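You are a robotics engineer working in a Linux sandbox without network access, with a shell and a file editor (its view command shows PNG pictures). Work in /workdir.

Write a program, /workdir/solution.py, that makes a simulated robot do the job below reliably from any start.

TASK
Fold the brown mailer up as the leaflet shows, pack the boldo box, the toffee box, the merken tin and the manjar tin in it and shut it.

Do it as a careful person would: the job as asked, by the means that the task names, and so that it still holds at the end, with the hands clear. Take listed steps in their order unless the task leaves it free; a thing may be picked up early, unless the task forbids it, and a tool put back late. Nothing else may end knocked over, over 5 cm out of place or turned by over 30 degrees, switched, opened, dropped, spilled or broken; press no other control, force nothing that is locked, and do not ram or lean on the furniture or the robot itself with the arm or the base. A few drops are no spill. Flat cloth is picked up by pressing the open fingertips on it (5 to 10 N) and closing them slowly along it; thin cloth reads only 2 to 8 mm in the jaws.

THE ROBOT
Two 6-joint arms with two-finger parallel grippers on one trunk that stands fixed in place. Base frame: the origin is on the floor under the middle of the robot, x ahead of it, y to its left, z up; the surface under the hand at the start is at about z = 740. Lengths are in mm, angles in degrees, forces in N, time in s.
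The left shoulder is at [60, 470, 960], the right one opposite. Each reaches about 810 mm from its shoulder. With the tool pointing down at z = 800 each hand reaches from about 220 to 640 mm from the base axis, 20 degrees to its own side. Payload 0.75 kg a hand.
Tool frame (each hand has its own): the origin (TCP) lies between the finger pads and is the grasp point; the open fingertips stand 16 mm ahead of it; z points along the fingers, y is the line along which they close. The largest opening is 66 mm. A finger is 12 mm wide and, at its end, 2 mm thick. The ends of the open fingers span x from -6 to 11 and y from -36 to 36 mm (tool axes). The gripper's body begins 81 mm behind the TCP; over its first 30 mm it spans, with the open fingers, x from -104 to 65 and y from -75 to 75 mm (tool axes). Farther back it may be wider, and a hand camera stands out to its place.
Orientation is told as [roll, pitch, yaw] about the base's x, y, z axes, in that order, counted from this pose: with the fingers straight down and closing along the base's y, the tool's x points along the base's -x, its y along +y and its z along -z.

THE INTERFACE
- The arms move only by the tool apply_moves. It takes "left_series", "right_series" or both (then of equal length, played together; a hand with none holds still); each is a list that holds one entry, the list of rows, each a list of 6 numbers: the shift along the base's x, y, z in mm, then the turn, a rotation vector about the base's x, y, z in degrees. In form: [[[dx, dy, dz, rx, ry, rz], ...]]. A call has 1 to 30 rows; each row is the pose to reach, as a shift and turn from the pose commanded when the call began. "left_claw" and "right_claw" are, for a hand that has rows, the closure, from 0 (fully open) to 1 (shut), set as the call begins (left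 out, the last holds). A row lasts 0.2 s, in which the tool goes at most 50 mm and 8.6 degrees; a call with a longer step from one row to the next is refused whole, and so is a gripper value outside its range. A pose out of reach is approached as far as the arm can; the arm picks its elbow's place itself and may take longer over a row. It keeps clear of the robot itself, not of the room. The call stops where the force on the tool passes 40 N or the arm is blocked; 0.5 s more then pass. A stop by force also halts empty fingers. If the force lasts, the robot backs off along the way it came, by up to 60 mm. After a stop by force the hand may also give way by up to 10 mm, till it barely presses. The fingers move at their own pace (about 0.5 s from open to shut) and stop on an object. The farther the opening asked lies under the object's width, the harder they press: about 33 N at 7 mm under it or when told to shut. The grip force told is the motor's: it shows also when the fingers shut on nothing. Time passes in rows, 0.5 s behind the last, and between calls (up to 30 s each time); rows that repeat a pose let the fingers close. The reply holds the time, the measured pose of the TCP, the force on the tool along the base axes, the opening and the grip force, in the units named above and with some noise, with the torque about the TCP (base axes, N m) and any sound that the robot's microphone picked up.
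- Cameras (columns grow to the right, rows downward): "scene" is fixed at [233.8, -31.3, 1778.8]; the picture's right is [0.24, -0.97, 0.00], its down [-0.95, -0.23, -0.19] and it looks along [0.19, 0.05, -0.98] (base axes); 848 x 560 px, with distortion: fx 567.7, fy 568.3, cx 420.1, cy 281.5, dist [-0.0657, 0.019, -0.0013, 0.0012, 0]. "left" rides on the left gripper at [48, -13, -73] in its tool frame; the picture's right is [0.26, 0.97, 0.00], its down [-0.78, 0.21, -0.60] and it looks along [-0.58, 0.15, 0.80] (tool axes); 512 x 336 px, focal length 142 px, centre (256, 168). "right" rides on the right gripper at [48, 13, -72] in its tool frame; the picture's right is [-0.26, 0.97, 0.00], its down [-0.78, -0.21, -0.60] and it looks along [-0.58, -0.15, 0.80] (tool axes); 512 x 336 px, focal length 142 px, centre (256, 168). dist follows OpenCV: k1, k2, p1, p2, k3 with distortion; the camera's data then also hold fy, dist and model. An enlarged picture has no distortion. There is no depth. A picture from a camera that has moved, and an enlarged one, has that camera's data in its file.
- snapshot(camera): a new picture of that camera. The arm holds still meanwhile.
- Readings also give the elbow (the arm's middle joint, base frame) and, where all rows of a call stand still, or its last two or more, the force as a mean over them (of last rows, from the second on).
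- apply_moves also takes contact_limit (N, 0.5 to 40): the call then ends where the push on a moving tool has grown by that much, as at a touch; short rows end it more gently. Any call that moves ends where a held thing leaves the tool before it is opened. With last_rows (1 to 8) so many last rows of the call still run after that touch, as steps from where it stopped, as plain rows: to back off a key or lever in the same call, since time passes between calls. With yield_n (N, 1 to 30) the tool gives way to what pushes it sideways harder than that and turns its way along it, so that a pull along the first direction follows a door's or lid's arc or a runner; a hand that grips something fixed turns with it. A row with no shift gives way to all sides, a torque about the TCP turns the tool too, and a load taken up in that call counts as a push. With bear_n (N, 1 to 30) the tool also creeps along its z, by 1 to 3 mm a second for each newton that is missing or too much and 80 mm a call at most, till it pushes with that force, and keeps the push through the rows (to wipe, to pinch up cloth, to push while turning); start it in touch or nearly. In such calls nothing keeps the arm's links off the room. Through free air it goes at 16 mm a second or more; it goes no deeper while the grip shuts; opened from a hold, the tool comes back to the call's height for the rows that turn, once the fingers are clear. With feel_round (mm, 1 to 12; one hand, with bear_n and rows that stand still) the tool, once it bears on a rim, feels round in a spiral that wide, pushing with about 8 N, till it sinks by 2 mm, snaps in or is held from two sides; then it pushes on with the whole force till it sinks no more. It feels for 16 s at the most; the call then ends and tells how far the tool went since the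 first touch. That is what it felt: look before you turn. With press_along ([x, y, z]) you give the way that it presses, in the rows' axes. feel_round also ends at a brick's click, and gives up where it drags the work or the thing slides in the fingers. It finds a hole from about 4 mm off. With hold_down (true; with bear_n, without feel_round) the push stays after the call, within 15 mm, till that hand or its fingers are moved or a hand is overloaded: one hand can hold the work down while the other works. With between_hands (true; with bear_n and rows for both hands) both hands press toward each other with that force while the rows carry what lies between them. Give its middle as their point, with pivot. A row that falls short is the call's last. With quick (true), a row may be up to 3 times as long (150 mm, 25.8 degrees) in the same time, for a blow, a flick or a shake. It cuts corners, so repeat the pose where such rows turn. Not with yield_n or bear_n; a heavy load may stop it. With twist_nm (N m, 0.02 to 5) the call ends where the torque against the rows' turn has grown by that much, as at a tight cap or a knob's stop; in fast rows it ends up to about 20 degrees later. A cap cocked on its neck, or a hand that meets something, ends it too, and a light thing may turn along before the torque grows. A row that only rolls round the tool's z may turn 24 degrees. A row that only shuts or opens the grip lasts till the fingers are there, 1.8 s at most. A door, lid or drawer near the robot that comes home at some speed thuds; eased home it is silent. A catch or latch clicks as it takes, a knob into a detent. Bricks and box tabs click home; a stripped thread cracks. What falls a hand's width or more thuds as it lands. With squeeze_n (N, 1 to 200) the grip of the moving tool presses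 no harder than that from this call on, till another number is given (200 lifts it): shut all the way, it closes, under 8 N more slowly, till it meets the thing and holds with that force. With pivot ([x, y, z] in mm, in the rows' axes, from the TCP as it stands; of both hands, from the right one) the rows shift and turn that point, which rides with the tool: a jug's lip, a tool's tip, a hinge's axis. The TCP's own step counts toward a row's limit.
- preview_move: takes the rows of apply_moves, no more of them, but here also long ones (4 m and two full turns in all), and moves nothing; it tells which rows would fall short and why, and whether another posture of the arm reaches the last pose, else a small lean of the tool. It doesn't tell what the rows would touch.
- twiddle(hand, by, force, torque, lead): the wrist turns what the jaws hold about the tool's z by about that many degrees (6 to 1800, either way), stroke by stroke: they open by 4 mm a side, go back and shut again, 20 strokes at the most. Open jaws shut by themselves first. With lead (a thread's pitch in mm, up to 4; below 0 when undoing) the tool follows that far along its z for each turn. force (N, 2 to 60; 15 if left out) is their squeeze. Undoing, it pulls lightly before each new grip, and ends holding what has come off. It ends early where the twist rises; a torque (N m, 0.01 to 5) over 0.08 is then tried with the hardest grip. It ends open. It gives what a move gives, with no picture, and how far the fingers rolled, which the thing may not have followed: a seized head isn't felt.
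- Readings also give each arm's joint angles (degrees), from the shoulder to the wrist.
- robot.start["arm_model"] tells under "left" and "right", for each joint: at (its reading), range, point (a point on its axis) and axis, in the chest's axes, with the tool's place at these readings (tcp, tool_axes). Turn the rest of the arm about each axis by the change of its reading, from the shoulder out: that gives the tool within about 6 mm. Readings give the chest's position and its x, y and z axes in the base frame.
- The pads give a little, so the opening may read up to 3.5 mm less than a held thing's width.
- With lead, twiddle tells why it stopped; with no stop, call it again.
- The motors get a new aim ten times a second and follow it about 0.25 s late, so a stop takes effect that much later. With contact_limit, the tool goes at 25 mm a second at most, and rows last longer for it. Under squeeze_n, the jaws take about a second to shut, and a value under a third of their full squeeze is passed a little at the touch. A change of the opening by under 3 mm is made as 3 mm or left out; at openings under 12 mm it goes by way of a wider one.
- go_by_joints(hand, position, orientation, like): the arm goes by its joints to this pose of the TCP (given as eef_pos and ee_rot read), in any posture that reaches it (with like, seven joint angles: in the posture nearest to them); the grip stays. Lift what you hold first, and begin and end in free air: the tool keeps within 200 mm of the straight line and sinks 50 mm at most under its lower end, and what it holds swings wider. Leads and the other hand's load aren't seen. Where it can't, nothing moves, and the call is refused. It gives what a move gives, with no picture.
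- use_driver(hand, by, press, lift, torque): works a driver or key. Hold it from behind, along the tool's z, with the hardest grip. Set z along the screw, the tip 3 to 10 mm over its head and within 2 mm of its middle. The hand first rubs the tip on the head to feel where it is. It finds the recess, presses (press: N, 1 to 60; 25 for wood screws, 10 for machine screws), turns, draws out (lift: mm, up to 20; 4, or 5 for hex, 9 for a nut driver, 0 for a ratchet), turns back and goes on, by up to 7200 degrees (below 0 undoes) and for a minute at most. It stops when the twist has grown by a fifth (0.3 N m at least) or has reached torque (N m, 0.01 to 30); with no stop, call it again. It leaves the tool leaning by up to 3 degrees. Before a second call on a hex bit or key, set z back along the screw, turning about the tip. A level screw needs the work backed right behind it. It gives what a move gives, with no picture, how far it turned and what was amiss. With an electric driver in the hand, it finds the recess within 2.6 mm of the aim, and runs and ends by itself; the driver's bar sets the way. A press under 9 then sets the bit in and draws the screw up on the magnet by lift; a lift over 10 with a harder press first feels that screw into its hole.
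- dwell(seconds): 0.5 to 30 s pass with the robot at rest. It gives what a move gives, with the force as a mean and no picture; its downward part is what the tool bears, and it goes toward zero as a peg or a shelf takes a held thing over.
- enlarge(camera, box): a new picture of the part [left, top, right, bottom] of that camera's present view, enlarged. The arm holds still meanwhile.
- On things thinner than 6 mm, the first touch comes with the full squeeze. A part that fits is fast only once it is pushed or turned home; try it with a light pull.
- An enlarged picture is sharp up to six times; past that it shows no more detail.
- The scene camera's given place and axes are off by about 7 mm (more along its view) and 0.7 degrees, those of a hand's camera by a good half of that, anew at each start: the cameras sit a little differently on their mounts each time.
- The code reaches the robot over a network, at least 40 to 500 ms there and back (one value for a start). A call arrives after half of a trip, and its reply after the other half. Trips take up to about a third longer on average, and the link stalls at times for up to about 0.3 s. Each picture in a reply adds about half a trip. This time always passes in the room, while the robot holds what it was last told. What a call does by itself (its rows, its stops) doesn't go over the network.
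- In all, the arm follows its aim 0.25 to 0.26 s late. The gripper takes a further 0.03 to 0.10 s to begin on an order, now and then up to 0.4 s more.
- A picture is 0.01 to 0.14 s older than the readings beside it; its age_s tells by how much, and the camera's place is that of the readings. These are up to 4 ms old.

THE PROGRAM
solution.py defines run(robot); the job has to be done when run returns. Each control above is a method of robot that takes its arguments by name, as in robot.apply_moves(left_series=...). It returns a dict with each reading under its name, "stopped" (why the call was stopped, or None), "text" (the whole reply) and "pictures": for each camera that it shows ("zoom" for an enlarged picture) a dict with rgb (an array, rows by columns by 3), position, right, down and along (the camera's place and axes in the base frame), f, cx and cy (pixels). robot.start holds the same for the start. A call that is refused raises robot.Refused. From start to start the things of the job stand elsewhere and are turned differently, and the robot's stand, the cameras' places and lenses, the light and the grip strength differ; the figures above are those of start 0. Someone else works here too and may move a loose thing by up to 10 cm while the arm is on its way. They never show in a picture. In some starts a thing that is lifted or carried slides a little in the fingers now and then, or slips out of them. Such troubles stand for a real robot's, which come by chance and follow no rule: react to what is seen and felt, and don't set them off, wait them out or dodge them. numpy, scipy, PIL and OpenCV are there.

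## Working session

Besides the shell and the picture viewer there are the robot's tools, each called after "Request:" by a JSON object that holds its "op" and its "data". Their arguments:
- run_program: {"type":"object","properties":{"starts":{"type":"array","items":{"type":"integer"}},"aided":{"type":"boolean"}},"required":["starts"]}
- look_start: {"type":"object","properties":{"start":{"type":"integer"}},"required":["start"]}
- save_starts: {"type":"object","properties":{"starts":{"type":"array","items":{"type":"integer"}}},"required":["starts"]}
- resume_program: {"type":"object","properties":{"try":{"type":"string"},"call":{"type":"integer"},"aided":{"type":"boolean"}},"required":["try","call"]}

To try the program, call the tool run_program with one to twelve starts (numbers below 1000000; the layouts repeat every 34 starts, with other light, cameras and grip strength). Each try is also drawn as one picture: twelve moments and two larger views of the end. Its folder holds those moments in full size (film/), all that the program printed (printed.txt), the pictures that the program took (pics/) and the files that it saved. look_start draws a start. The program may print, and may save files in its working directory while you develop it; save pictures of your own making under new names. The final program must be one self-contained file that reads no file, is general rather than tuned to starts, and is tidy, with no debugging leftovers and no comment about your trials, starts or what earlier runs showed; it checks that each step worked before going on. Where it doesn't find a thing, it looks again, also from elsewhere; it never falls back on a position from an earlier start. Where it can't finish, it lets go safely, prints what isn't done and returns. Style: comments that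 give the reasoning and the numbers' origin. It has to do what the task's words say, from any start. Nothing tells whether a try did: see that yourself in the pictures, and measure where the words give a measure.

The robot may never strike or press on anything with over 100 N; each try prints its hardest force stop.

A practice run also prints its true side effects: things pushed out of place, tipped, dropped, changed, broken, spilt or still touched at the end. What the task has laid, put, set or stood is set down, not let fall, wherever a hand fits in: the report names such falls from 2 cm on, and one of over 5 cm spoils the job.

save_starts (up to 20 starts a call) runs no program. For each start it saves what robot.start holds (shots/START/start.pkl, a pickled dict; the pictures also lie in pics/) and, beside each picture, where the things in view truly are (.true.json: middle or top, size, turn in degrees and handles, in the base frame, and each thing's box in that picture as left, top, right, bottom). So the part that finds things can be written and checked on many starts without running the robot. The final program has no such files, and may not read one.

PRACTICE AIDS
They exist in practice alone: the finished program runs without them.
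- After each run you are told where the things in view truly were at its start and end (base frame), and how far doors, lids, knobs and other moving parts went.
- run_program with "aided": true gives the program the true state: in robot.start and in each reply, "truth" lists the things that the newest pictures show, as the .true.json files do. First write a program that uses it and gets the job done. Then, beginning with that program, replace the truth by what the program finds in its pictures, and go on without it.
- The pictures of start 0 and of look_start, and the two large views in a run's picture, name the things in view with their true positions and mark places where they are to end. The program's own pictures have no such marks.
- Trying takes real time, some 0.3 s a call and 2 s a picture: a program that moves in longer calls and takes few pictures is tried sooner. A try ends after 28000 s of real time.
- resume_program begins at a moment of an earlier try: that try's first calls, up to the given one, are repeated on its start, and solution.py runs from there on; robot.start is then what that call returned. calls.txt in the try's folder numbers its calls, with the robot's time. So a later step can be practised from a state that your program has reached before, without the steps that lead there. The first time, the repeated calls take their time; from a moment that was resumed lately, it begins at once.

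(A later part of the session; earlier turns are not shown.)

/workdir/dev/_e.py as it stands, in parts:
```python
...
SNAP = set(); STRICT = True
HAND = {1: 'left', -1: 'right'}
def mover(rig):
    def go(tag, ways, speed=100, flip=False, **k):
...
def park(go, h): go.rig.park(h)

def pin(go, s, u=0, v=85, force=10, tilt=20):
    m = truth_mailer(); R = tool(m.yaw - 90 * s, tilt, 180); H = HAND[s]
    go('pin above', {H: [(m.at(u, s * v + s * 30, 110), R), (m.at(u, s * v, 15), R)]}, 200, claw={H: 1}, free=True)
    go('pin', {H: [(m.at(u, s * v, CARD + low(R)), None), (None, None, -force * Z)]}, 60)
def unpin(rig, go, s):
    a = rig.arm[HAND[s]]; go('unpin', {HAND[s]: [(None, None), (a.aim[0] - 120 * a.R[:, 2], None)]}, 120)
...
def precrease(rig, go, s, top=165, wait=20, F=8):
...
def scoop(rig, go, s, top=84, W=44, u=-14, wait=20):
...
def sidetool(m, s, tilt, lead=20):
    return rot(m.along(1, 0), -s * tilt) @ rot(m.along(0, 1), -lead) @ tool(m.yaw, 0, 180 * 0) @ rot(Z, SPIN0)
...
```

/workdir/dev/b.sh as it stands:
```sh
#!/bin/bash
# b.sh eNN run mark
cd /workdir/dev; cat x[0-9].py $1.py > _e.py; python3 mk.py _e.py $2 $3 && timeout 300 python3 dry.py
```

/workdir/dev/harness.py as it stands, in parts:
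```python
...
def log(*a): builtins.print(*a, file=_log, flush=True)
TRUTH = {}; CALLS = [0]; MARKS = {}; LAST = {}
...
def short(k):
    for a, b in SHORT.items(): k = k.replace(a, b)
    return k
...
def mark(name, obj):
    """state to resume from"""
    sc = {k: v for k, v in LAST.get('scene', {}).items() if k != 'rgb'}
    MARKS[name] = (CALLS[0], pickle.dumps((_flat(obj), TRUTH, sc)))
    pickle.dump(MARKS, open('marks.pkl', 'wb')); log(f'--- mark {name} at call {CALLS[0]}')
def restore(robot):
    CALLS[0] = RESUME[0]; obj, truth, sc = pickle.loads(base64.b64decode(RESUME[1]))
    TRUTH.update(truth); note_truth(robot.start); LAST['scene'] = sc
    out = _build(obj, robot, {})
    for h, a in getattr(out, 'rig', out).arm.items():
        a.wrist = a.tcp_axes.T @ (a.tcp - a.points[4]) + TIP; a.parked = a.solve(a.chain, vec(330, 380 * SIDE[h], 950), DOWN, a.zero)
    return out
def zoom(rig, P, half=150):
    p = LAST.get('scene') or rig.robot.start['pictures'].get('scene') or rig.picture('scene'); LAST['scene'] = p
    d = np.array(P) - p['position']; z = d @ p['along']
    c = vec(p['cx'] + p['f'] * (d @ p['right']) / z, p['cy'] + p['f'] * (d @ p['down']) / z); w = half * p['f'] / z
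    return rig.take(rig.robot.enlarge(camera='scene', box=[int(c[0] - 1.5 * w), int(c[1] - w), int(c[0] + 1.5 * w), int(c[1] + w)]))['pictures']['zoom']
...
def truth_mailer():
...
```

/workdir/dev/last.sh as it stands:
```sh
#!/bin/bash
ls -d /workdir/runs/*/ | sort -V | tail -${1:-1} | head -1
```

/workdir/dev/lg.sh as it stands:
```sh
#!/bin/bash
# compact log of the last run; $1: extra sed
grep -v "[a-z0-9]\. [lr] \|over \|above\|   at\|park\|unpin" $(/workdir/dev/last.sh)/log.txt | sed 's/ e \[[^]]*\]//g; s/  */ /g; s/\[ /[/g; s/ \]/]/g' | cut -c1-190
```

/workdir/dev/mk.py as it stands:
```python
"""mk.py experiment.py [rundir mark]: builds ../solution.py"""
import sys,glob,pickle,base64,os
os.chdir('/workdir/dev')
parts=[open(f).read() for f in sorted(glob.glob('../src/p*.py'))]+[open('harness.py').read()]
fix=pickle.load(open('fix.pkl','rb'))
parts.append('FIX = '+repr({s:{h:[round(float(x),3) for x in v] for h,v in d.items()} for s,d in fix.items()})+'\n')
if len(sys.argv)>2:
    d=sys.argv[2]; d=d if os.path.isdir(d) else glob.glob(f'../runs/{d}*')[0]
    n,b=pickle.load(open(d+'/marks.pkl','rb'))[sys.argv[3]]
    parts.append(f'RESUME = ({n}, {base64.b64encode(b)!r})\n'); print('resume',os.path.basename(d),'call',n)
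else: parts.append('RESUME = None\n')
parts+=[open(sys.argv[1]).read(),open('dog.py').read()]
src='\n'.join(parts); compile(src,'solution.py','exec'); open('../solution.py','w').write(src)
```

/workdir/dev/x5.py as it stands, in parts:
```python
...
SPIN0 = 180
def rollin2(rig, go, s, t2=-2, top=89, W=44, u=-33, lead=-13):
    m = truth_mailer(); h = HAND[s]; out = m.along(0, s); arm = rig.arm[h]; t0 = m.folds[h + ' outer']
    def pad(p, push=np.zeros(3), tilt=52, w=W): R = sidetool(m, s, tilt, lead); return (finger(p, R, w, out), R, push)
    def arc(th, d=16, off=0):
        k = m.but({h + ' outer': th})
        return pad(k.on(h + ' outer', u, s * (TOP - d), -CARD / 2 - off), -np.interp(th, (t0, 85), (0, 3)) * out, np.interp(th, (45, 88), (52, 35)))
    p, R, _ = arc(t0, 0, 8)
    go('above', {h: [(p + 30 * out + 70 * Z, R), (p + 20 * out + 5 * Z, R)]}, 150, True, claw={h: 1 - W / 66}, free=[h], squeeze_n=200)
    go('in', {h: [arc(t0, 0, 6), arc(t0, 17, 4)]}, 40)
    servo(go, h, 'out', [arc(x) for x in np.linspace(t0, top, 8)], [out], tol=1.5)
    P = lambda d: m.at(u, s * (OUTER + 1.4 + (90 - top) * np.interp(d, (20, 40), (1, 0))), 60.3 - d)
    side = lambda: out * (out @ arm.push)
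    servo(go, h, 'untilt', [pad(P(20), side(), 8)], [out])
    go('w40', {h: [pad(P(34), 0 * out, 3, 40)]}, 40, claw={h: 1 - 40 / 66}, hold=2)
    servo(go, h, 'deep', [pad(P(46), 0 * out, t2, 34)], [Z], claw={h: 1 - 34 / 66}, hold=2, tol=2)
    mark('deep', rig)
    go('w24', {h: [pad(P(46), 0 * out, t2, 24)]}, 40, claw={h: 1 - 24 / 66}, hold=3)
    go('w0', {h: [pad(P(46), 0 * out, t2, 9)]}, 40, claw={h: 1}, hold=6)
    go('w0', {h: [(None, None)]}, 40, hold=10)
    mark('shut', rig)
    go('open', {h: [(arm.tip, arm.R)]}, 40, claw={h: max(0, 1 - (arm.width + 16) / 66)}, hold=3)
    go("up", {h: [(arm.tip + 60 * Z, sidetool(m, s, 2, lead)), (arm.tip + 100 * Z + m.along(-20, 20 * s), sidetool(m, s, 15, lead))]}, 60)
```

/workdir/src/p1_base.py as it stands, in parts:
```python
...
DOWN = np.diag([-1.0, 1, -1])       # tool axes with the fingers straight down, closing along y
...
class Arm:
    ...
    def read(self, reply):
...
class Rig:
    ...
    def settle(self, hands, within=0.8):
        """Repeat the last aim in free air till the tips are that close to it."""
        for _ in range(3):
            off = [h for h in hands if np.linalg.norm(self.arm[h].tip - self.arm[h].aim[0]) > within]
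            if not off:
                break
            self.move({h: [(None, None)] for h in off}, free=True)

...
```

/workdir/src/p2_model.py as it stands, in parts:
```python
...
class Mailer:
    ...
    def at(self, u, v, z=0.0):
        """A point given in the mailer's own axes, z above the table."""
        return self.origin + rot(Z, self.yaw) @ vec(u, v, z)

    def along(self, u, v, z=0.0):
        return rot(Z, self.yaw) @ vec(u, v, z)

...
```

View /workdir/runs/074_start23/pics/318_zoom.png

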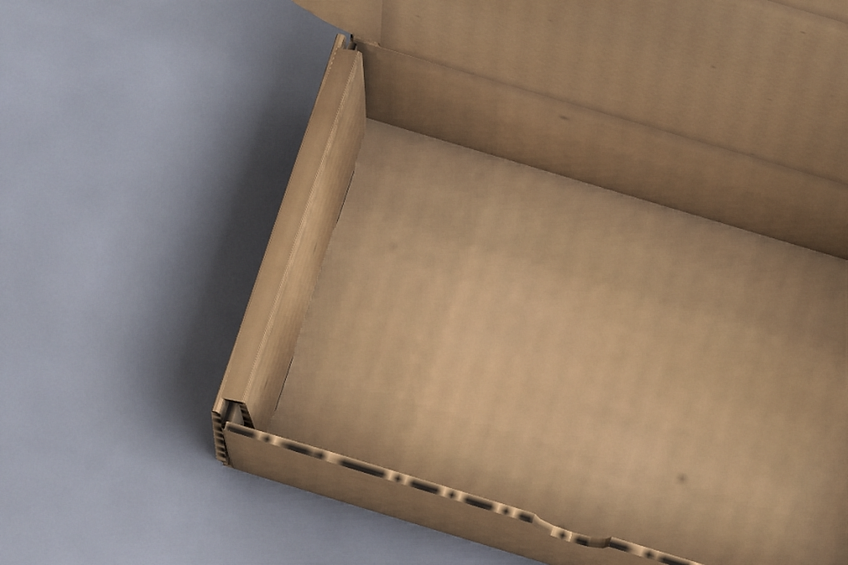

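View /workdir/tmp/rect.png

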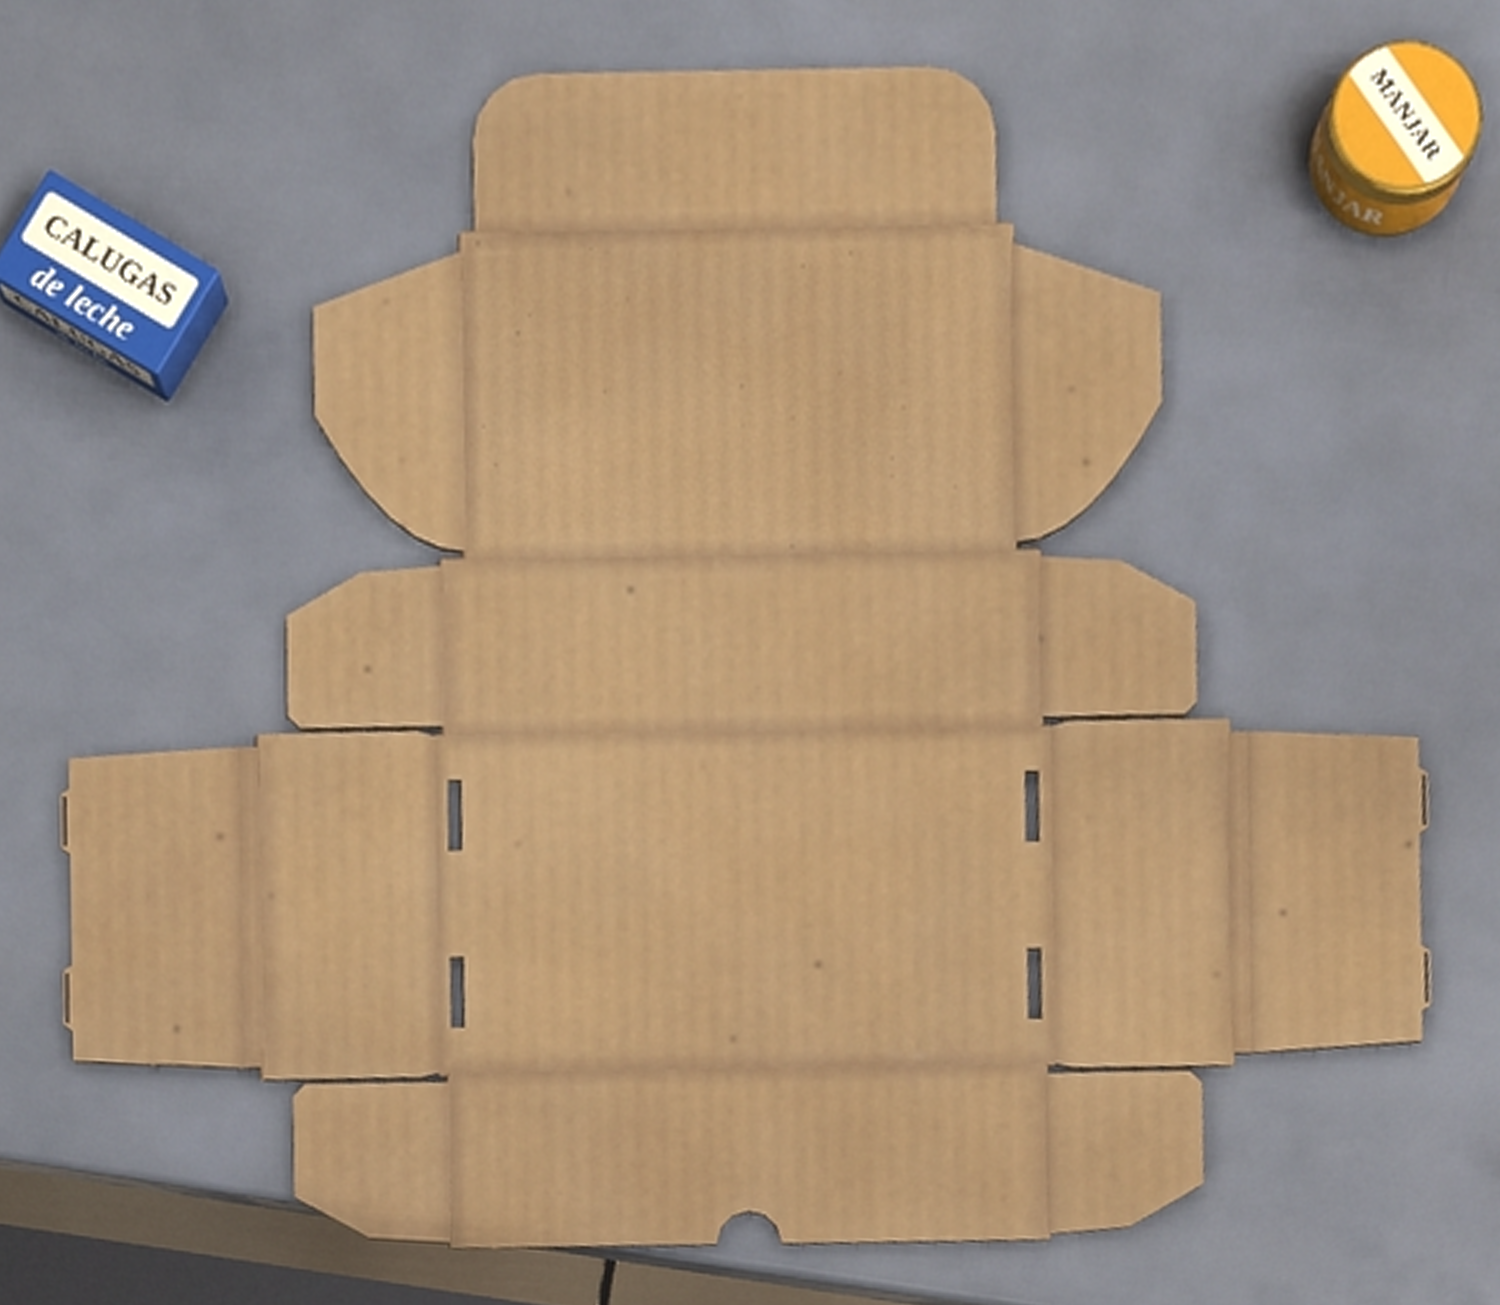

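```bash
cd /workdir/dev; cat > e29.py <<'E'
LIMIT = 900
@guarded
def run(robot):
    rig = restore(robot); go = mover(rig); m = truth_mailer(); s = 1; h = 'left'; arm = rig.arm[h]
    SNAP.update(['press', 'up', 'off', 'pinch'])
    def exact(): log('    ', *[f"{short(k)} {TRUTH[k]['now']} ({TRUTH[k]['call']})" for k in ('left outer wall', 'left wall top', 'left inner wall') if k in TRUTH], TRUTH['left inner wall']['centre'])
    R = sidetool(m, s, 12, -8); P = m.at(-25, 99, 64)
    go('near', {h: [(P + 40 * Z, R), (P + 8 * Z, R)]}, 100, claw={h: 1}, free=[h]); rig.settle([h])
    for F in (5, 15, 25, 32):
        go('press', {h: [(P, R, -F * Z)]}, 40, hold=3); exact()
    go('up', {h: [(P + 30 * Z, R)]}, 40); exact()
    a = rig.arm['right']
    go('off', {'right': [(a.tip, a.R), (a.tip + m.along(0, -25, 12), None), (a.tip + m.along(0, -90, 60), None)]}, 60); exact()
    mark('off', rig)
    R = sidetool(m, s, 30, 0)
    park(go, 'left'); zoom(rig, m.at(-20, 95, 20), 45); go('up', {'left': [(None, None)]}); exact()
E
./b.sh e29 074 in
```

```text
resume 074_start23 call 268
     Lout 89.8 (268) Ltop 69.8 (268) Lin 108.5 (268) [398.0, 93.0, 774.0]

['up', 'off', 'up']
280 off r {'rail/right wing': -12}
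```

Request:
{"op": "resume_program", "data": {"try": "074_start23", "call": 268, "aided": true}}

```text
start 23: the program ran to its end; ended at 744 s after 20 calls; force stops 0; side effects: none; picture: runs/075_start23/film.png
truly, at the start (base frame, mm): brown mailer middle [358.0, -11.0, 741.0], turned -96.0 degrees; boldo box middle [606.0, 305.0, 755.0], turned 84.0 degrees; brown mailer inside top [362.0, -12.0, 743.0], turned -96.0 degrees; toffee box middle [384.0, 352.0, 751.0], turned 166.0 degrees; merken tin middle [440.0, -312.0, 755.0], turned -35.0 degrees; manjar tin middle [524.0, -247.0, 755.0], turned -176.0 degrees; brown mailer left inner wall middle [379.0, 186.0, 741.0], turned to 0.0 degrees (shut 90.0, open 0.0); brown mailer right outer wall middle [343.0, -143.0, 741.0], turned to -0.0 degrees (shut 90.0, open 0.0); brown mailer left wall top middle [376.0, 154.0, 741.0], turned to 0.0 degrees (shut 90.0, open 0.0); brown mailer right wall top middle [340.0, -176.0, 741.0], turned to 0.0 degrees (shut 90.0, open 0.0); brown mailer right front ear middle [260.0, -126.0, 741.0], turned to -0.0 degrees (shut 90.0, open 0.0); brown mailer left outer wall middle [372.0, 121.0, 741.0], turned to -0.0 degrees (shut 90.0, open 0.0); brown mailer right inner wall middle [336.0, -208.0, 741.0], turned to 0.0 degrees (shut 90.0, open 0.0); brown mailer right back ear middle [428.0, -145.0, 741.0], turned to 0.0 degrees (shut 90.0, open 0.0); brown mailer left front ear middle [287.0, 122.0, 741.0], turned to -0.0 degrees (shut 90.0, open 0.0); brown mailer left back ear middle [455.0, 104.0, 741.0], turned to 0.0 degrees (shut 90.0, open 0.0)
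truly, at the end (base frame, mm): brown mailer middle [395.0, -3.0, 741.0], turned -91.0 degrees; boldo box middle [606.0, 305.0, 755.0], turned 84.0 degrees; brown mailer inside top [399.0, -3.0, 743.0], turned -91.0 degrees; toffee box middle [384.0, 352.0, 751.0], turned 166.0 degrees; manjar tin middle [460.0, -244.0, 755.0], turned 153.0 degrees; brown mailer right lid wing middle [455.0, -118.0, 856.0], turned to 0.0 degrees (shut 90.0, open 0.0); brown mailer right inner wall middle [390.0, -201.0, 742.0], turned to -0.1 degrees (shut 90.0, open 0.0); brown mailer right wall top middle [391.0, -168.0, 742.0], turned to 0.1 degrees (shut 90.0, open 0.0); brown mailer right back ear middle [426.0, -106.0, 771.0], turned to 82.9 degrees (shut 90.0, open 0.0); brown mailer right front ear middle [358.0, -102.0, 772.0], turned to 87.9 degrees (shut 90.0, open 0.0); brown mailer right outer wall middle [392.0, -136.0, 742.0], turned to 0.6 degrees (shut 90.0, open 0.0); brown mailer lid middle [458.0, -4.0, 855.0], turned to -0.3 degrees (shut 90.0, open 0.0); brown mailer tuck flap middle [463.0, -4.0, 936.0], turned to -0.0 degrees (shut 90.0, open 0.0); brown mailer back wall middle [453.0, -4.0, 771.0], turned to 86.8 degrees (shut 90.0, open 0.0); brown mailer front wall middle [336.0, -1.0, 771.0], turned to 85.2 degrees (shut 90.0, open 0.0); brown mailer left lid wing middle [461.0, 109.0, 856.0], turned to -0.2 degrees (shut 90.0, open 0.0)
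truly, parts that move: brown mailer left inner wall turns from 90 (shut) to 0 (open) degrees: 0 at the start, 0 to 110.7 on the way, 107.6 at the end; brown mailer right outer wall turns from 90 (shut) to 0 (open) degrees: -0 at the start, -0 to 0.7 on the way, 0.6 at the end; brown mailer left wall top turns from 90 (shut) to 0 (open) degrees: 0 at the start, 0 to 109.1 on the way, 70 at the end; brown mailer right wall top turns from 90 (shut) to 0 (open) degrees: 0 at the start, 0 to 0.1 on the way, 0.1 at the end; brown mailer right front ear turns from 90 (shut) to 0 (open) degrees: -0 at the start, -0 to 89.1 on the way, 87.9 at the end; brown mailer left outer wall turns from 90 (shut) to 0 (open) degrees: -0 at the start, -0 to 90.4 on the way, 89.7 at the end; brown mailer right inner wall turns from 90 (shut) to 0 (open) degrees: 0 at the start, -0.1 to 0 on the way, -0.1 at the end; brown mailer right back ear turns from 90 (shut) to 0 (open) degrees: 0 at the start, 0 to 83.1 on the way, 82.9 at the end
```

```bash
cd /workdir; dev/lg.sh; ls $(dev/last.sh)/pics | tail -4
```

```text
[269] near l [-24.9 96.2 69.5] F [2 -2 4] w0 (o [1 0 17]) | [395. -3.] -2.0 0 f=86 b=88 Lfear=90 Lbear=90 Lout=90 Ltop=70 Lin=108 Rfear=89 Rbear=83
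[274] press l [-25.8 102.1 62.4] F [3 -2 9] w0 (o [1 -1 16]) | [395. -3.] -2.0 0 f=86 b=88 Lfear=90 Lbear=90 Lout=90 Ltop=70 Lin=108 Rfear=89 Rbear=83
 Lout 89.8 (274) Ltop 69.9 (274) Lin 108.2 (274) [398.0, 93.0, 774.0]
[276] press l [-25.8 102. 62.3] F [6 -4 17] w0 (o [1 0 17]) | [395. -3.] -2.0 0 f=86 b=88 Lfear=90 Lbear=90 Lout=90 Ltop=70 Lin=108 Rfear=89 Rbear=83
 Lout 89.8 (276) Ltop 69.9 (276) Lin 108.1 (276) [398.0, 93.0, 774.0]
[278] press l [-25.7 102.2 62.1] F [1 -1 22] w0 (o [1 -1 17]) | [395. -3.] -2.0 0 f=86 b=88 Lfear=90 Lbear=90 Lout=90 Ltop=70 Lin=108 Rfear=89 Rbear=82
 Lout 89.7 (278) Ltop 70.1 (278) Lin 107.9 (278) [398.0, 93.0, 774.0]
[280] press l [-25.7 102.2 62.] F [2 -2 28] w0 (o [0 -1 17]) | [395. -3.] -2.0 0 f=86 b=88 Lfear=90 Lbear=90 Lout=90 Ltop=70 Lin=108 Rfear=88 Rbear=82
 Lout 89.7 (280) Ltop 70.1 (280) Lin 107.8 (280) [397.0, 93.0, 774.0]
[282] up l [-25.7 98.2 95.] F [2 -2 -7] w0 (o [1 -1 17]) | [395. -3.] -2.0 0 f=86 b=88 Lfear=90 Lbear=90 Lout=90 Ltop=70 Lin=108 Rfear=89 Rbear=83
 Lout 89.7 (282) Ltop 70.0 (282) Lin 107.7 (282) [397.0, 93.0, 774.0]
[284] off r [-0.4 -181.2 114.4] F [9 4 -7] w35 | [395. -3.] -1.0 0 f=85 b=87 Lfear=90 Lbear=90 Lout=90 Ltop=70 Lin=108 Rfear=89 Rbear=83
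 Lout 89.7 (284) Ltop 70.0 (284) Lin 107.6 (284) [397.0, 93.0, 774.0]
--- mark off at call 284
[288] up l [-48.3 316.8 217.] F [10 -3 1] w0 | [395. -3.] -1.0 0 f=85 b=87 Lfear=90 Lbear=90 Lout=90 Ltop=70 Lin=108 Rfear=88 Rbear=83
 Lout 89.7 (284) Ltop 70.0 (284) Lin 107.6 (284) [397.0, 93.0, 774.0]
336_zoom.json
336_zoom.png
338_scene.json
338_scene.png
```

View /workdir/runs/075_start23/pics/336_zoom.png

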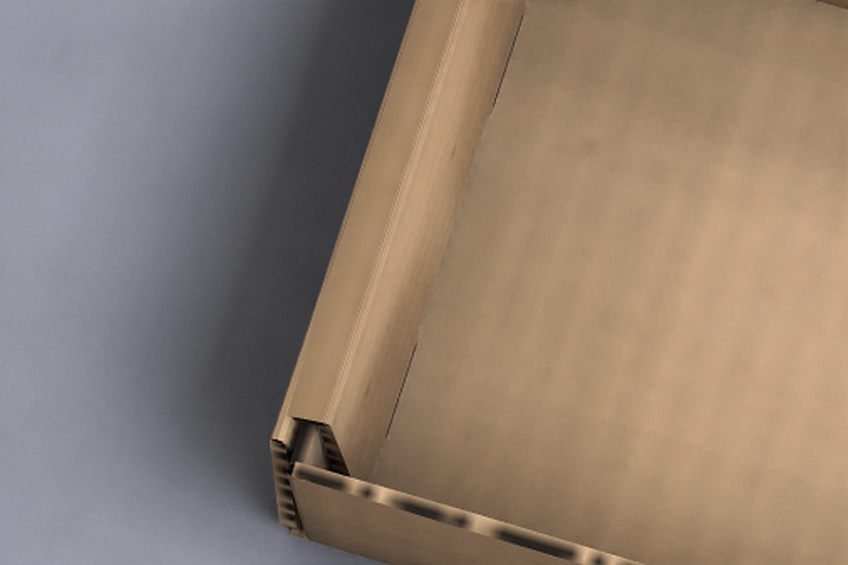

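```bash
cd /workdir/dev; cat > e30.py <<'E'
LIMIT = 900
@guarded
def run(robot):
    rig = restore(robot); go = mover(rig); m = truth_mailer(); s = 1; h = 'left'; arm = rig.arm[h]; out = m.along(0, s)
    SNAP.update(['press', 'up', 'off', 'pinch', 'open'])
    def exact(): log('    ', *[f"{short(k)} {TRUTH[k]['now']} ({TRUTH[k]['call']})" for k in ('left outer wall', 'left wall top', 'left inner wall') if k in TRUTH], TRUTH['left inner wall']['centre'], LAST['r'].get('left_grip_force'))
    R = sidetool(m, s, 1.5, -10); P = m.at(-30, 99, 14)
    go('near', {h: [(P + 75 * Z, R)]}, 100, claw={h: 1 - 24 / 66}, free=[h]); rig.settle([h])
    go('down', {h: [(P, R)]}, 60, free=[h]); rig.settle([h])
    for F in (6, 12, 18, 25, 200):
        go('pinch', {h: [(P, R)]}, 40, claw={h: 1}, hold=12, squeeze_n=F); exact()
    for F in (15, 7, 3):
        go('pinch', {h: [(P, R, -15 * Z)]}, 40, claw={h: 1}, hold=8, squeeze_n=F); exact()
    go('open', {h: [(P, R)]}, 40, claw={h: 1 - 24 / 66}, hold=4); exact()
    go('up', {h: [(P + 70 * Z, R)]}, 40); exact()
    mark('off', rig)
    park(go, 'left'); zoom(rig, m.at(-20, 95, 20), 45); go('up', {'left': [(None, None)]}); exact()
E
./b.sh e30 075 off
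```

```text
resume 075_start23 call 284
     Lout 89.7 (284) Ltop 70.0 (284) Lin 107.6 (284) [397.0, 93.0, 774.0] 0

['open', 'up', 'up']
```

Request:
{"op": "resume_program", "data": {"try": "075_start23", "call": 284, "aided": true}}

```text
start 23: the program ran to its end; ended at 789 s after 30 calls; force stops 0; side effects: none; picture: runs/076_start23/film.png
truly, at the start (base frame, mm): brown mailer middle [358.0, -11.0, 741.0], turned -96.0 degrees; boldo box middle [606.0, 305.0, 755.0], turned 84.0 degrees; brown mailer inside top [362.0, -12.0, 743.0], turned -96.0 degrees; toffee box middle [384.0, 352.0, 751.0], turned 166.0 degrees; merken tin middle [440.0, -312.0, 755.0], turned -35.0 degrees; manjar tin middle [524.0, -247.0, 755.0], turned -176.0 degrees; brown mailer left inner wall middle [379.0, 186.0, 741.0], turned to 0.0 degrees (shut 90.0, open 0.0); brown mailer right outer wall middle [343.0, -143.0, 741.0], turned to -0.0 degrees (shut 90.0, open 0.0); brown mailer left wall top middle [376.0, 154.0, 741.0], turned to 0.0 degrees (shut 90.0, open 0.0); brown mailer right wall top middle [340.0, -176.0, 741.0], turned to 0.0 degrees (shut 90.0, open 0.0); brown mailer right front ear middle [260.0, -126.0, 741.0], turned to -0.0 degrees (shut 90.0, open 0.0); brown mailer left outer wall middle [372.0, 121.0, 741.0], turned to -0.0 degrees (shut 90.0, open 0.0); brown mailer right inner wall middle [336.0, -208.0, 741.0], turned to 0.0 degrees (shut 90.0, open 0.0); brown mailer right back ear middle [428.0, -145.0, 741.0], turned to 0.0 degrees (shut 90.0, open 0.0); brown mailer left front ear middle [287.0, 122.0, 741.0], turned to -0.0 degrees (shut 90.0, open 0.0); brown mailer left back ear middle [455.0, 104.0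, 741.0], turned to 0.0 degrees (shut 90.0, open 0.0)
truly, at the end (base frame, mm): brown mailer middle [395.0, -2.0, 741.0], turned -91.0 degrees; boldo box middle [606.0, 305.0, 755.0], turned 84.0 degrees; brown mailer inside top [399.0, -2.0, 743.0], turned -91.0 degrees; toffee box middle [384.0, 352.0, 751.0], turned 166.0 degrees; manjar tin middle [460.0, -244.0, 755.0], turned 153.0 degrees; brown mailer right lid wing middle [455.0, -117.0, 856.0], turned to 0.0 degrees (shut 90.0, open 0.0); brown mailer right inner wall middle [390.0, -200.0, 742.0], turned to -0.1 degrees (shut 90.0, open 0.0); brown mailer right wall top middle [391.0, -168.0, 742.0], turned to 0.0 degrees (shut 90.0, open 0.0); brown mailer right back ear middle [426.0, -106.0, 771.0], turned to 82.8 degrees (shut 90.0, open 0.0); brown mailer right front ear middle [360.0, -102.0, 771.0], turned to 87.7 degrees (shut 90.0, open 0.0); brown mailer right outer wall middle [392.0, -135.0, 742.0], turned to 0.0 degrees (shut 90.0, open 0.0); brown mailer lid middle [458.0, -4.0, 855.0], turned to -0.3 degrees (shut 90.0, open 0.0); brown mailer tuck flap middle [462.0, -4.0, 936.0], turned to -0.0 degrees (shut 90.0, open 0.0); brown mailer front wall middle [337.0, -1.0, 771.0], turned to 87.1 degrees (shut 90.0, open 0.0); brown mailer back wall middle [453.0, -4.0, 771.0], turned to 87.0 degrees (shut 90.0, open 0.0); brown mailer left lid wing middle [460.0, 110.0, 856.0], turned to -0.2 degrees (shut 90.0, open 0.0)
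truly, parts that move: brown mailer left inner wall turns from 90 (shut) to 0 (open) degrees: 0 at the start, 0 to 108.5 on the way, 98.9 at the end; brown mailer right outer wall turns from 90 (shut) to 0 (open) degrees: -0 at the start, -0 to 0.7 on the way, 0 at the end; brown mailer left wall top turns from 90 (shut) to 0 (open) degrees: 0 at the start, 0 to 80.3 on the way, 80.3 at the end; brown mailer right wall top turns from 90 (shut) to 0 (open) degrees: 0 at the start, 0 to 0.1 on the way, 0 at the end; brown mailer right front ear turns from 90 (shut) to 0 (open) degrees: -0 at the start, -0 to 89 on the way, 87.7 at the end; brown mailer left outer wall turns from 90 (shut) to 0 (open) degrees: -0 at the start, -0 to 89.9 on the way, 89.6 at the end; brown mailer right inner wall turns from 90 (shut) to 0 (open) degrees: 0 at the start, -0.1 to 0 on the way, -0.1 at the end; brown mailer right back ear turns from 90 (shut) to 0 (open) degrees: 0 at the start, 0 to 83 on the way, 82.8 at the end
```

```bash
cd /workdir; dev/lg.sh | cut -c1-130; ls $(dev/last.sh)/pics | tail -4
```

```text
[285] near l [-30.5 99.6 89.4] F [-11 11 0] w24 | [395. -3.] -1.0 0 f=85 b=86 Lfear=90 Lbear=90 Lout=90 Ltop=70 Lin=108 Rfear=88 R
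[287] down l [-30.7 97.5 13.3] F [1 -2 4] w24 | [395. -3.] -1.0 0 f=85 b=87 Lfear=90 Lbear=90 Lout=90 Ltop=70 Lin=108 Rfear=88 Rbe
[292] pinch l [-30.8 97.9 13.9] F [-5 5 3] w10 | [395. -2.] -2.0 0 f=85 b=87 Lfear=90 Lbear=90 Lout=90 Ltop=70 Lin=108 Rfear=88 Rb
 Lout 89.8 (292) Ltop 69.7 (292) Lin 108.1 (292) [397.0, 94.0, 774.0] 6.6
[294] pinch l [-28.9 99.5 13.8] F [-1 1 3] w9 | [395. -3.] -1.0 0 f=85 b=87 Lfear=90 Lbear=90 Lout=90 Ltop=72 Lin=108 Rfear=88 Rbe
 Lout 89.9 (294) Ltop 71.9 (294) Lin 108.2 (294) [397.0, 95.0, 774.0] 16.6
[296] pinch l [-28.9 99.7 13.8] F [-2 1 3] w9 | [395. -3.] -1.0 1 f=85 b=87 Lfear=90 Lbear=90 Lout=90 Ltop=72 Lin=108 Rfear=88 Rbe
 Lout 89.9 (296) Ltop 72.5 (296) Lin 107.6 (296) [397.0, 95.0, 774.0] 16.7
[298] pinch l [-28.9 99.7 13.8] F [-2 0 3] w9 | [395. -3.] -1.0 1 f=85 b=87 Lfear=90 Lbear=90 Lout=90 Ltop=73 Lin=107 Rfear=88 Rbe
 Lout 89.9 (298) Ltop 72.8 (298) Lin 107.4 (298) [397.0, 95.0, 774.0] 16.8
[300] pinch l [-29. 99.7 13.8] F [-1 1 3] w9 | [395. -3.] -1.0 1 f=85 b=87 Lfear=90 Lbear=90 Lout=90 Ltop=73 Lin=107 Rfear=88 Rbea
 Lout 89.8 (300) Ltop 73.0 (300) Lin 107.2 (300) [397.0, 95.0, 773.0] 16.5
[302] pinch l [-29. 99.5 13.] F [5 -3 14] w9 | [395. -3.] -1.0 1 f=85 b=87 Lfear=90 Lbear=90 Lout=90 Ltop=79 Lin=102 Rfear=88 Rbea
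 Lout 89.7 (302) Ltop 78.6 (302) Lin 101.7 (302) [397.0, 95.0, 773.0] 16.6
 ![303] heard: click, click
[304] pinch l [-29.2 98.6 12.7] F [4 -3 15] w9 | [395. -2.] -1.0 1 f=87 b=87 Lfear=90 Lbear=90 Lout=90 Ltop=80 Lin=100 Rfear=88 Rb
 Lout 89.7 (304) Ltop 80.2 (304) Lin 100.2 (304) [397.0, 95.0, 773.0] 16.9
[306] pinch l [-29.3 98.6 12.7] F [4 -3 15] w9 | [395. -2.] -1.0 1 f=87 b=87 Lfear=90 Lbear=90 Lout=90 Ltop=80 Lin=100 Rfear=88 Rb
 Lout 89.7 (306) Ltop 80.2 (306) Lin 100.1 (306) [397.0, 95.0, 773.0] 16.7
[308] open l [-30.6 98. 16.] F [0 0 -8] w23 | [395. -2.] -1.0 0 f=87 b=87 Lfear=90 Lbear=90 Lout=90 Ltop=80 Lin=99 Rfear=88 Rbear=
 Lout 89.6 (308) Ltop 80.3 (308) Lin 98.9 (308) [397.0, 94.0, 773.0] 0.1
[310] up l [-28.9 98.2 84.3] F [0 0 -8] w23 | [395. -2.] -1.0 0 f=87 b=87 Lfear=90 Lbear=90 Lout=90 Ltop=80 Lin=99 Rfear=88 Rbear=
 Lout 89.6 (310) Ltop 80.3 (310) Lin 98.9 (310) [397.0, 94.0, 773.0] 0.0
--- mark off at call 310
[314] up l [-77.8 347.8 209.1] F [9 -4 0] w23 | [395. -2.] -1.0 0 f=87 b=87 Lfear=90 Lbear=90 Lout=90 Ltop=80 Lin=99 Rfear=88 Rbea
 Lout 89.6 (310) Ltop 80.3 (310) Lin 98.9 (310) [397.0, 94.0, 773.0] 0.1
364_zoom.json
364_zoom.png
366_scene.json
366_scene.png
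```

```bash
cd /workdir/dev
python3 - <<'E'
s=open('x5.py').read()
s=s.replace("""    go('w0', {h: [(None, None)]}, 40, hold=10)
    mark('shut', rig)
""","""    go('w0', {h: [(None, None)]}, 40, hold=10)
    mark('shut', rig)
    for F in (12, 18, 24, 28):
        go('seat', {h: [(None, None, -F * Z)]}, 40, hold=10)
        if 'click' in LAST['r']['text']: break
""")
open('x5.py','w').write(s)
E
cat > e31.py <<'E'
LIMIT = 900
@guarded
def run(robot):
    rig = restore(robot); go = mover(rig); m = truth_mailer(); s = -1
    SNAP.update(['arc55', 'arc165', 'back', 'out', 'out45', 'in', 'open', 'up', 'w24', 'w0', 'seat'])
    pin(go, -s, u=-10, v=10, force=14, tilt=25)
    precrease(rig, go, s, wait=10); mark('pre', rig)
    scoop(rig, go, s, wait=5); mark('set', rig)
    rollin2(rig, go, s)
    unpin(rig, go, -s); park(go, 'left'); park(go, 'right'); go('up', {'left': [(None, None)]}); mark('in', rig); zoom(rig, m.at(0, 0, 30), 150)
E
./b.sh e31 076 off
```

```text
resume 076_start23 call 310
EXC e
    rows = self.plan(ways, speed)
  File "solution.py", line 244, in plan
    raise Failed(f'the {h} hand cannot reach {np.round(pose[0])}')
sol.Failed: the right hand cannot reach [360. -88. 761.]

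    raise Failed(f'the {h} hand cannot reach {np.round(pose[0])}')
sol.Failed: the right hand cannot reach [360. -88. 761.]


['untilt.', 'untilt', 'w40']
313 pin l {'rail/tuck': 1}
314 pin l {'rail/lid': -6, 'rail/tuck': 0, 'rail/left wing': -2}
315 pin l {'rail/lid': -7, 'rail/left wing': 6}
327 arc130 r {'cube/right wing': 5}
328 arc165 r {'cube/right wing': 3, 'hands': 21}
331 back r {'cube/right wing': 3, 'hands': 21}
349 above r {'rail/table': 5}
350 in r {'rail/table': 2}
356 untilt. r {'hands': 20}
358 untilt r {'hands': 20}
359 w40 r {'hands': 7}
```

```bash
cd /workdir/dev; cat >> x5.py <<'E'
def grab(rig, go, s, F=8, u=-20):
    m = truth_mailer(); h = HAND[s]; R = sidetool(m, s, 0, 0); P = m.at(u, s * 100, 35)
    go('above', {h: [(P + 90 * Z, R), (P + 40 * Z, R)]}, 150, claw={h: 1 - 30 / 66}, free=[h], squeeze_n=200)
    go('down', {h: [(P, R)]}, 80, free=[h]); rig.settle([h])
    go('grab', {h: [(P, R)]}, claw={h: 1}, hold=4)
    go('grab', {h: [(P, R, -F * Z)]})
def ungrab(rig, go, s):
    h = HAND[s]; a = rig.arm[h]
    go('ungrab', {h: [(a.aim[0], None)]}); go('ungrab', {h: [(a.tip, None)]}, claw={h: 1 - 30 / 66}, hold=3)
    go('ungrab', {h: [(a.tip + 100 * Z, None)]})
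E
sed -i 's/t2=-2, top=89, W=44, u=-33, lead=-13/t2=-1, top=89, W=44, u=-35, lead=-16/' x5.py
sed -i 's/pin(go, -s, u=-10, v=10, force=14, tilt=25)/grab(rig, go, -s)/; s/unpin(rig, go, -s)/ungrab(rig, go, -s)/' e31.py; ./b.sh e31 076 off
```

```text
resume 076_start23 call 310
--- mark in at call 389

['ungrab', 'ungrab', 'up']
329 arc130 r {'cube/right wing': 5}
330 arc165 r {'cube/right wing': 3}
333 back r {'cube/right wing': 4}
351 above r {'rail/table': 3}
352 in r {'rail/table': 0}
354 out. r {'rail/table': 6}
362 deep. r {'cube/lid': 6, 'cube/right wing': 6}
364 deep r {'cube/lid': 6, 'cube/right wing': 6}
365 w24 r {'cube/lid': 6, 'cube/right wing': 6}
367 w0 r {'cube/right wing': 6}
369 w0 r {'cube/right wing': 6}
371 seat r {'cube/right wing': 6}
373 seat r {'cube/right wing': 6}
375 seat r {'cube/right wing': 6}
377 seat r {'cube/right wing': 6}
379 open r {'cube/right wing': 6}
```

Request:
{"op": "resume_program", "data": {"try": "076_start23", "call": 310, "aided": true}}

```text
start 23: the program ran to its end; ended at 934 s after 85 calls; force stops 0; side effects: none; picture: runs/077_start23/film.png
truly, at the start (base frame, mm): brown mailer middle [358.0, -11.0, 741.0], turned -96.0 degrees; boldo box middle [606.0, 305.0, 755.0], turned 84.0 degrees; brown mailer inside top [362.0, -12.0, 743.0], turned -96.0 degrees; toffee box middle [384.0, 352.0, 751.0], turned 166.0 degrees; merken tin middle [440.0, -312.0, 755.0], turned -35.0 degrees; manjar tin middle [524.0, -247.0, 755.0], turned -176.0 degrees; brown mailer left inner wall middle [379.0, 186.0, 741.0], turned to 0.0 degrees (shut 90.0, open 0.0); brown mailer right outer wall middle [343.0, -143.0, 741.0], turned to -0.0 degrees (shut 90.0, open 0.0); brown mailer left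 wall top middle [376.0, 154.0, 741.0], turned to 0.0 degrees (shut 90.0, open 0.0); brown mailer right wall top middle [340.0, -176.0, 741.0], turned to 0.0 degrees (shut 90.0, open 0.0); brown mailer right front ear middle [260.0, -126.0, 741.0], turned to -0.0 degrees (shut 90.0, open 0.0); brown mailer left outer wall middle [372.0, 121.0, 741.0], turned to -0.0 degrees (shut 90.0, open 0.0); brown mailer right inner wall middle [336.0, -208.0, 741.0], turned to 0.0 degrees (shut 90.0, open 0.0); brown mailer right back ear middle [428.0, -145.0, 741.0], turned to 0.0 degrees (shut 90.0, open 0.0); brown mailer left front ear middle [287.0, 122.0, 741.0], turned to -0.0 degrees (shut 90.0, open 0.0); brown mailer left back ear middle [455.0, 104.0, 741.0], turned to 0.0 degrees (shut 90.0, open 0.0)
truly, at the end (base frame, mm): brown mailer middle [397.0, -3.0, 741.0], turned -91.0 degrees; boldo box middle [606.0, 305.0, 755.0], turned 84.0 degrees; brown mailer inside top [401.0, -3.0, 743.0], turned -91.0 degrees; toffee box middle [384.0, 352.0, 751.0], turned 166.0 degrees; merken tin middle [440.0, -312.0, 755.0], turned -35.0 degrees; manjar tin middle [460.0, -244.0, 755.0], turned 153.0 degrees; brown mailer right wall top middle [395.0, -143.0, 791.0], turned to 35.7 degrees (shut 90.0, open 0.0); brown mailer right lid wing middle [456.0, -117.0, 856.0], turned to 0.0 degrees (shut 90.0, open 0.0); brown mailer right inner wall middle [396.0, -115.0, 801.0], turned to 79.7 degrees (shut 90.0, open 0.0); brown mailer right outer wall middle [395.0, -124.0, 765.0], turned to 51.6 degrees (shut 90.0, open 0.0); brown mailer right front ear middle [363.0, -103.0, 770.0], turned to 87.8 degrees (shut 90.0, open 0.0); brown mailer right back ear middle [428.0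, -105.0, 770.0], turned to 85.2 degrees (shut 90.0, open 0.0); brown mailer left lid wing middle [459.0, 110.0, 856.0], turned to -0.2 degrees (shut 90.0, open 0.0); brown mailer left wall top middle [399.0, 98.0, 801.0], turned to 85.1 degrees (shut 90.0, open 0.0); brown mailer tuck flap middle [461.0, -4.0, 936.0], turned to -0.0 degrees (shut 90.0, open 0.0); brown mailer left front ear middle [366.0, 98.0, 770.0], turned to 89.5 degrees (shut 90.0, open 0.0)
truly, parts that move: brown mailer left inner wall turns from 90 (shut) to 0 (open) degrees: 0 at the start, 0 to 108.4 on the way, 95.2 at the end; brown mailer right outer wall turns from 90 (shut) to 0 (open) degrees: -0 at the start, -0.2 to 90.5 on the way, 51.6 at the end; brown mailer left wall top turns from 90 (shut) to 0 (open) degrees: 0 at the start, 0 to 85.1 on the way, 85.1 at the end; brown mailer right wall top turns from 90 (shut) to 0 (open) degrees: 0 at the start, 0 to 63.4 on the way, 35.7 at the end; brown mailer right front ear turns from 90 (shut) to 0 (open) degrees: -0 at the start, -0 to 90 on the way, 87.8 at the end; brown mailer left outer wall turns from 90 (shut) to 0 (open) degrees: -0 at the start, -0 to 90.4 on the way, 89.6 at the end; brown mailer right inner wall turns from 90 (shut) to 0 (open) degrees: 0 at the start, -0.1 to 132.5 on the way, 79.7 at the end; brown mailer right back ear turns from 90 (shut) to 0 (open) degrees: 0 at the start, 0 to 90 on the way, 85.2 at the end
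```

```bash
cd /workdir; dev/lg.sh | sed 's/Lfear.*Lin=[0-9]*//' | cut -c1-150; ls $(dev/last.sh)/pics | tail -2
```

```text
[315] down l [-19. 99.2 34.2] F [2 -1 5] w30 | [395. -2.] -1.0 0 f=87 b=87  Rfear=88 Rbear=83
[319] grab l [-20. 98.9 35.9] F [-10 11 7] w9 | [395. -2.] -1.0 0 f=87 b=87  Rfear=88 Rbear=83
[320] grab l [-19.9 98.9 35.8] F [1 -2 14] w9 | [395. -2.] -1.0 0 f=87 b=87  Rfear=88 Rbear=83
[325] pre r [-7.3 -194.2 13.2] F [-1 -1 5] w66 (o [4 -4 14]) | [395. -2.] -1.0 0 f=87 b=87  Rfear=88 Rbear=83
[326] touch r [-3.7 -194.7 5.8] F [5 4 12] w66 (o [4 -4 13]) | [395. -2.] -1.0 0 f=88 b=87  Rfear=88 Rbear=83
[327] push r [-3.5 -192.5 6.] F [-6 -10 -1] w66 (o [0 2 14]) | [395. -1.] -1.0 0 f=88 b=87  Rfear=88 Rbear=83
[328] arc24 r [-3.6 -190. 27.5] F [2 -5 -8] w66 (o [-1 1 14]) | [395. -1.] -1.0 0 f=88 b=87  Rfear=88 Rbear=83 Rout=4 Rtop=6 Rin=6
[330] arc55 r [-3.4 -176.1 51.5] F [-1 -5 -6] w66 (o [-1 2 16]) | [396. -1.] -1.0 0 f=88 b=88  Rfear=88 Rbear=83 Rout=3 Rtop=25 Rin=16
[331] arc90 r [-2.7 -147.4 62.9] F [-8 -10 18] w66 (o [-2 2 16]) | [399. 2.] 1.0 0 f=88 b=88  Rfear=88 Rbear=83 Rtop=7 Rin=72
[332] arc130 r [-8.1 -110.8 47.8] F [-4 -4 3] w66 (o [-2 2 16]) | [399. 2.] 1.0 0 f=88 b=88  Rfear=88 Rbear=83 Rtop=24 Rin=101
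[334] arc165 r [-8.9 -96.9 26.9] F [-7 -8 6] w66 (o [-1 2 15]) | [399. 2.] 1.0 0 f=88 b=88  Rfear=88 Rbear=83 Rtop=27 Rin=131
[337] back r [-11. -143.3 52.2] F [11 10 -6] w66 (o [0 2 16]) | [399. 2.] 0.0 0 f=88 b=87  Rfear=88 Rbear=83 Rtop=15 Rin=79
[339] up r [-10.9 -144.1 112.3] F [1 1 -6] w66 (o [-1 2 16]) | [399. 2.] 0.0 0 f=88 b=88  Rfear=88 Rbear=83 Rtop=15 Rin=79
--- mark pre at call 339
[344] pre r [-13. -188.2 20.9] F [-6 -4 6] w44 (o [0 2 15]) | [399. 2.] 0.0 0 f=88 b=88  Rfear=88 Rbear=83 Rtop=15 Rin=79
[345] push r [-12.1 -153.5 22.5] F [-6 -5 6] w44 (o [0 1 16]) | [399. 2.] 0.0 0 f=88 b=88  Rfear=88 Rbear=83 Rout=4 Rtop=20 Rin=111
[347] out45 r [-10.4 -133.7 54.7] F [-1 -4 -10] w44 (o [-1 2 16]) | [399. 2.] 0.0 1 f=88 b=87  Rfear=88 Rbear=83 Rout=37 Rtop=17 Rin=90
[349] out r [-11. -89.7 66.8] F [-9 -8 4] w44 (o [-1 1 15]) | [399. 2.] 0.0 0 f=88 b=88  Rfear=89 Rbear=89 Rout=87 Rtop=15 Rin=80
[352] out r [-14.3 -134.6 47.9] F [2 2 4] w44 (o [-1 2 14]) | [399. 2.] 0.0 0 f=88 b=88  Rfear=88 Rbear=83 Rout=38 Rtop=16 Rin=96
--- mark set at call 352
[356] in r [-33.6 -126.3 44.6] F [-7 -7 9] w44 (o [0 1 14]) | [399. 2.] 0.0 0 f=88 b=88  Rfear=88 Rbear=87 Rout=52 Rtop=19 Rin=102
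 out push [0. 3. 0.]
[360] out r [-35.6 -87.5 57.9] F [-8 -8 3] w45 (o [0 2 15]) | [399. 2.] 0.0 0 f=88 b=87  Rfear=90 Rbear=90 Rout=90 Rtop=15 Rin=80
 untilt push [0. 3. 0.]
[363] untilt r [-34.4 -83.4 46.2] F [-10 -11 4] w45 (o [0 2 16]) | [399. 2.] 0.0 0 f=88 b=88  Rfear=90 Rbear=90 Rout=90 Rtop=18 Rin=99
[364] w40 r [-32.8 -86.2 30.6] F [-11 -12 3] w40 (o [-1 1 15]) | [399. 2.] 0.0 0 f=88 b=88  Rfear=89 Rbear=89 Rout=88 Rtop=22 Rin=117
 deep push [0. 0. -0.4]
[369] deep r [-37.3 -88.2 15.7] F [0 0 -7] w34 (o [1 0 15]) | [399. 2.] 0.0 1 f=88 b=88  Rfear=90 Rbear=90 Rout=89 Rtop=23 Rin=129
--- mark deep at call 369
[371] w24 r [-36.8 -92.8 15.6] F [9 9 -2] w25 (o [0 0 15]) | [400. 3.] 0.0 1 f=88 b=88  Rfear=90 Rbear=90 Rout=90 Rtop=29 Rin=132
[373] w0 r [-37.6 -99.5 14.6] F [11 14 -2] w9 (o [2 0 15]) | [399. 2.] 0.0 1 f=88 b=87  Rfear=90 Rbear=90 Rout=90 Rtop=58 Rin=122
[375] w0 r [-37.2 -100.1 15.2] F [11 11 -1] w8 (o [0 0 16]) | [399. 2.] 0.0 1 f=88 b=87  Rfear=90 Rbear=90 Rout=90 Rtop=59 Rin=121
--- mark shut at call 375
[377] seat r [-37.8 -100.2 13.] F [-9 -8 15] w9 (o [1 1 15]) | [399. 2.] 0.0 0 f=88 b=87  Rfear=90 Rbear=90 Rout=90 Rtop=60 Rin=119
[379] seat r [-37.6 -100.2 12.9] F [-8 -7 20] w9 (o [0 0 16]) | [399. 2.] 0.0 0 f=88 b=87  Rfear=90 Rbear=90 Rout=90 Rtop=61 Rin=119
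[381] seat r [-37.6 -100.6 11.6] F [4 5 22] w9 (o [2 1 16]) | [399. 2.] 0.0 0 f=88 b=87  Rfear=90 Rbear=90 Rout=90 Rtop=62 Rin=118
[383] seat r [-37.5 -100.7 11.2] F [-3 -3 23] w9 (o [0 2 14]) | [399. 2.] 0.0 0 f=88 b=87  Rfear=90 Rbear=90 Rout=90 Rtop=63 Rin=116
[385] open r [-38.2 -97.3 14.] F [7 8 -7] w24 (o [1 1 14]) | [399. 2.] 0.0 0 f=88 b=87  Rfear=90 Rbear=90 Rout=90 Rtop=51 Rin=117
[387] up r [-59.6 -115.9 113.8] F [11 10 -2] w24 (o [0 0 14]) | [399. 2.] 0.0 0 f=88 b=88  Rfear=88 Rbear=90 Rout=52 Rtop=36 Rin=80
[388] ungrab l [-21.4 99.7 36.7] F [-2 4 -3] w9 | [397. -3.] -1.0 0 f=88 b=88  Rfear=88 Rbear=90 Rout=52 Rtop=36 Rin=80
[389] ungrab l [-19. 96.6 39.4] F [-6 9 1] w30 | [397. -3.] -1.0 0 f=88 b=88  Rfear=88 Rbear=90 Rout=52 Rtop=36 Rin=80
[390] ungrab l [-19. 97.1 135.2] F [-1 -1 -7] w30 | [397. -3.] -1.0 0 f=88 b=88  Rfear=88 Rbear=85 Rout=52 Rtop=36 Rin=80
[394] up l [-74.1 379.7 203.5] F [9 -4 1] w30 | [397. -3.] -1.0 0 f=88 b=88  Rfear=88 Rbear=85 Rout=52 Rtop=36 Rin=80
--- mark in at call 394
450_zoom.json
450_zoom.png
```

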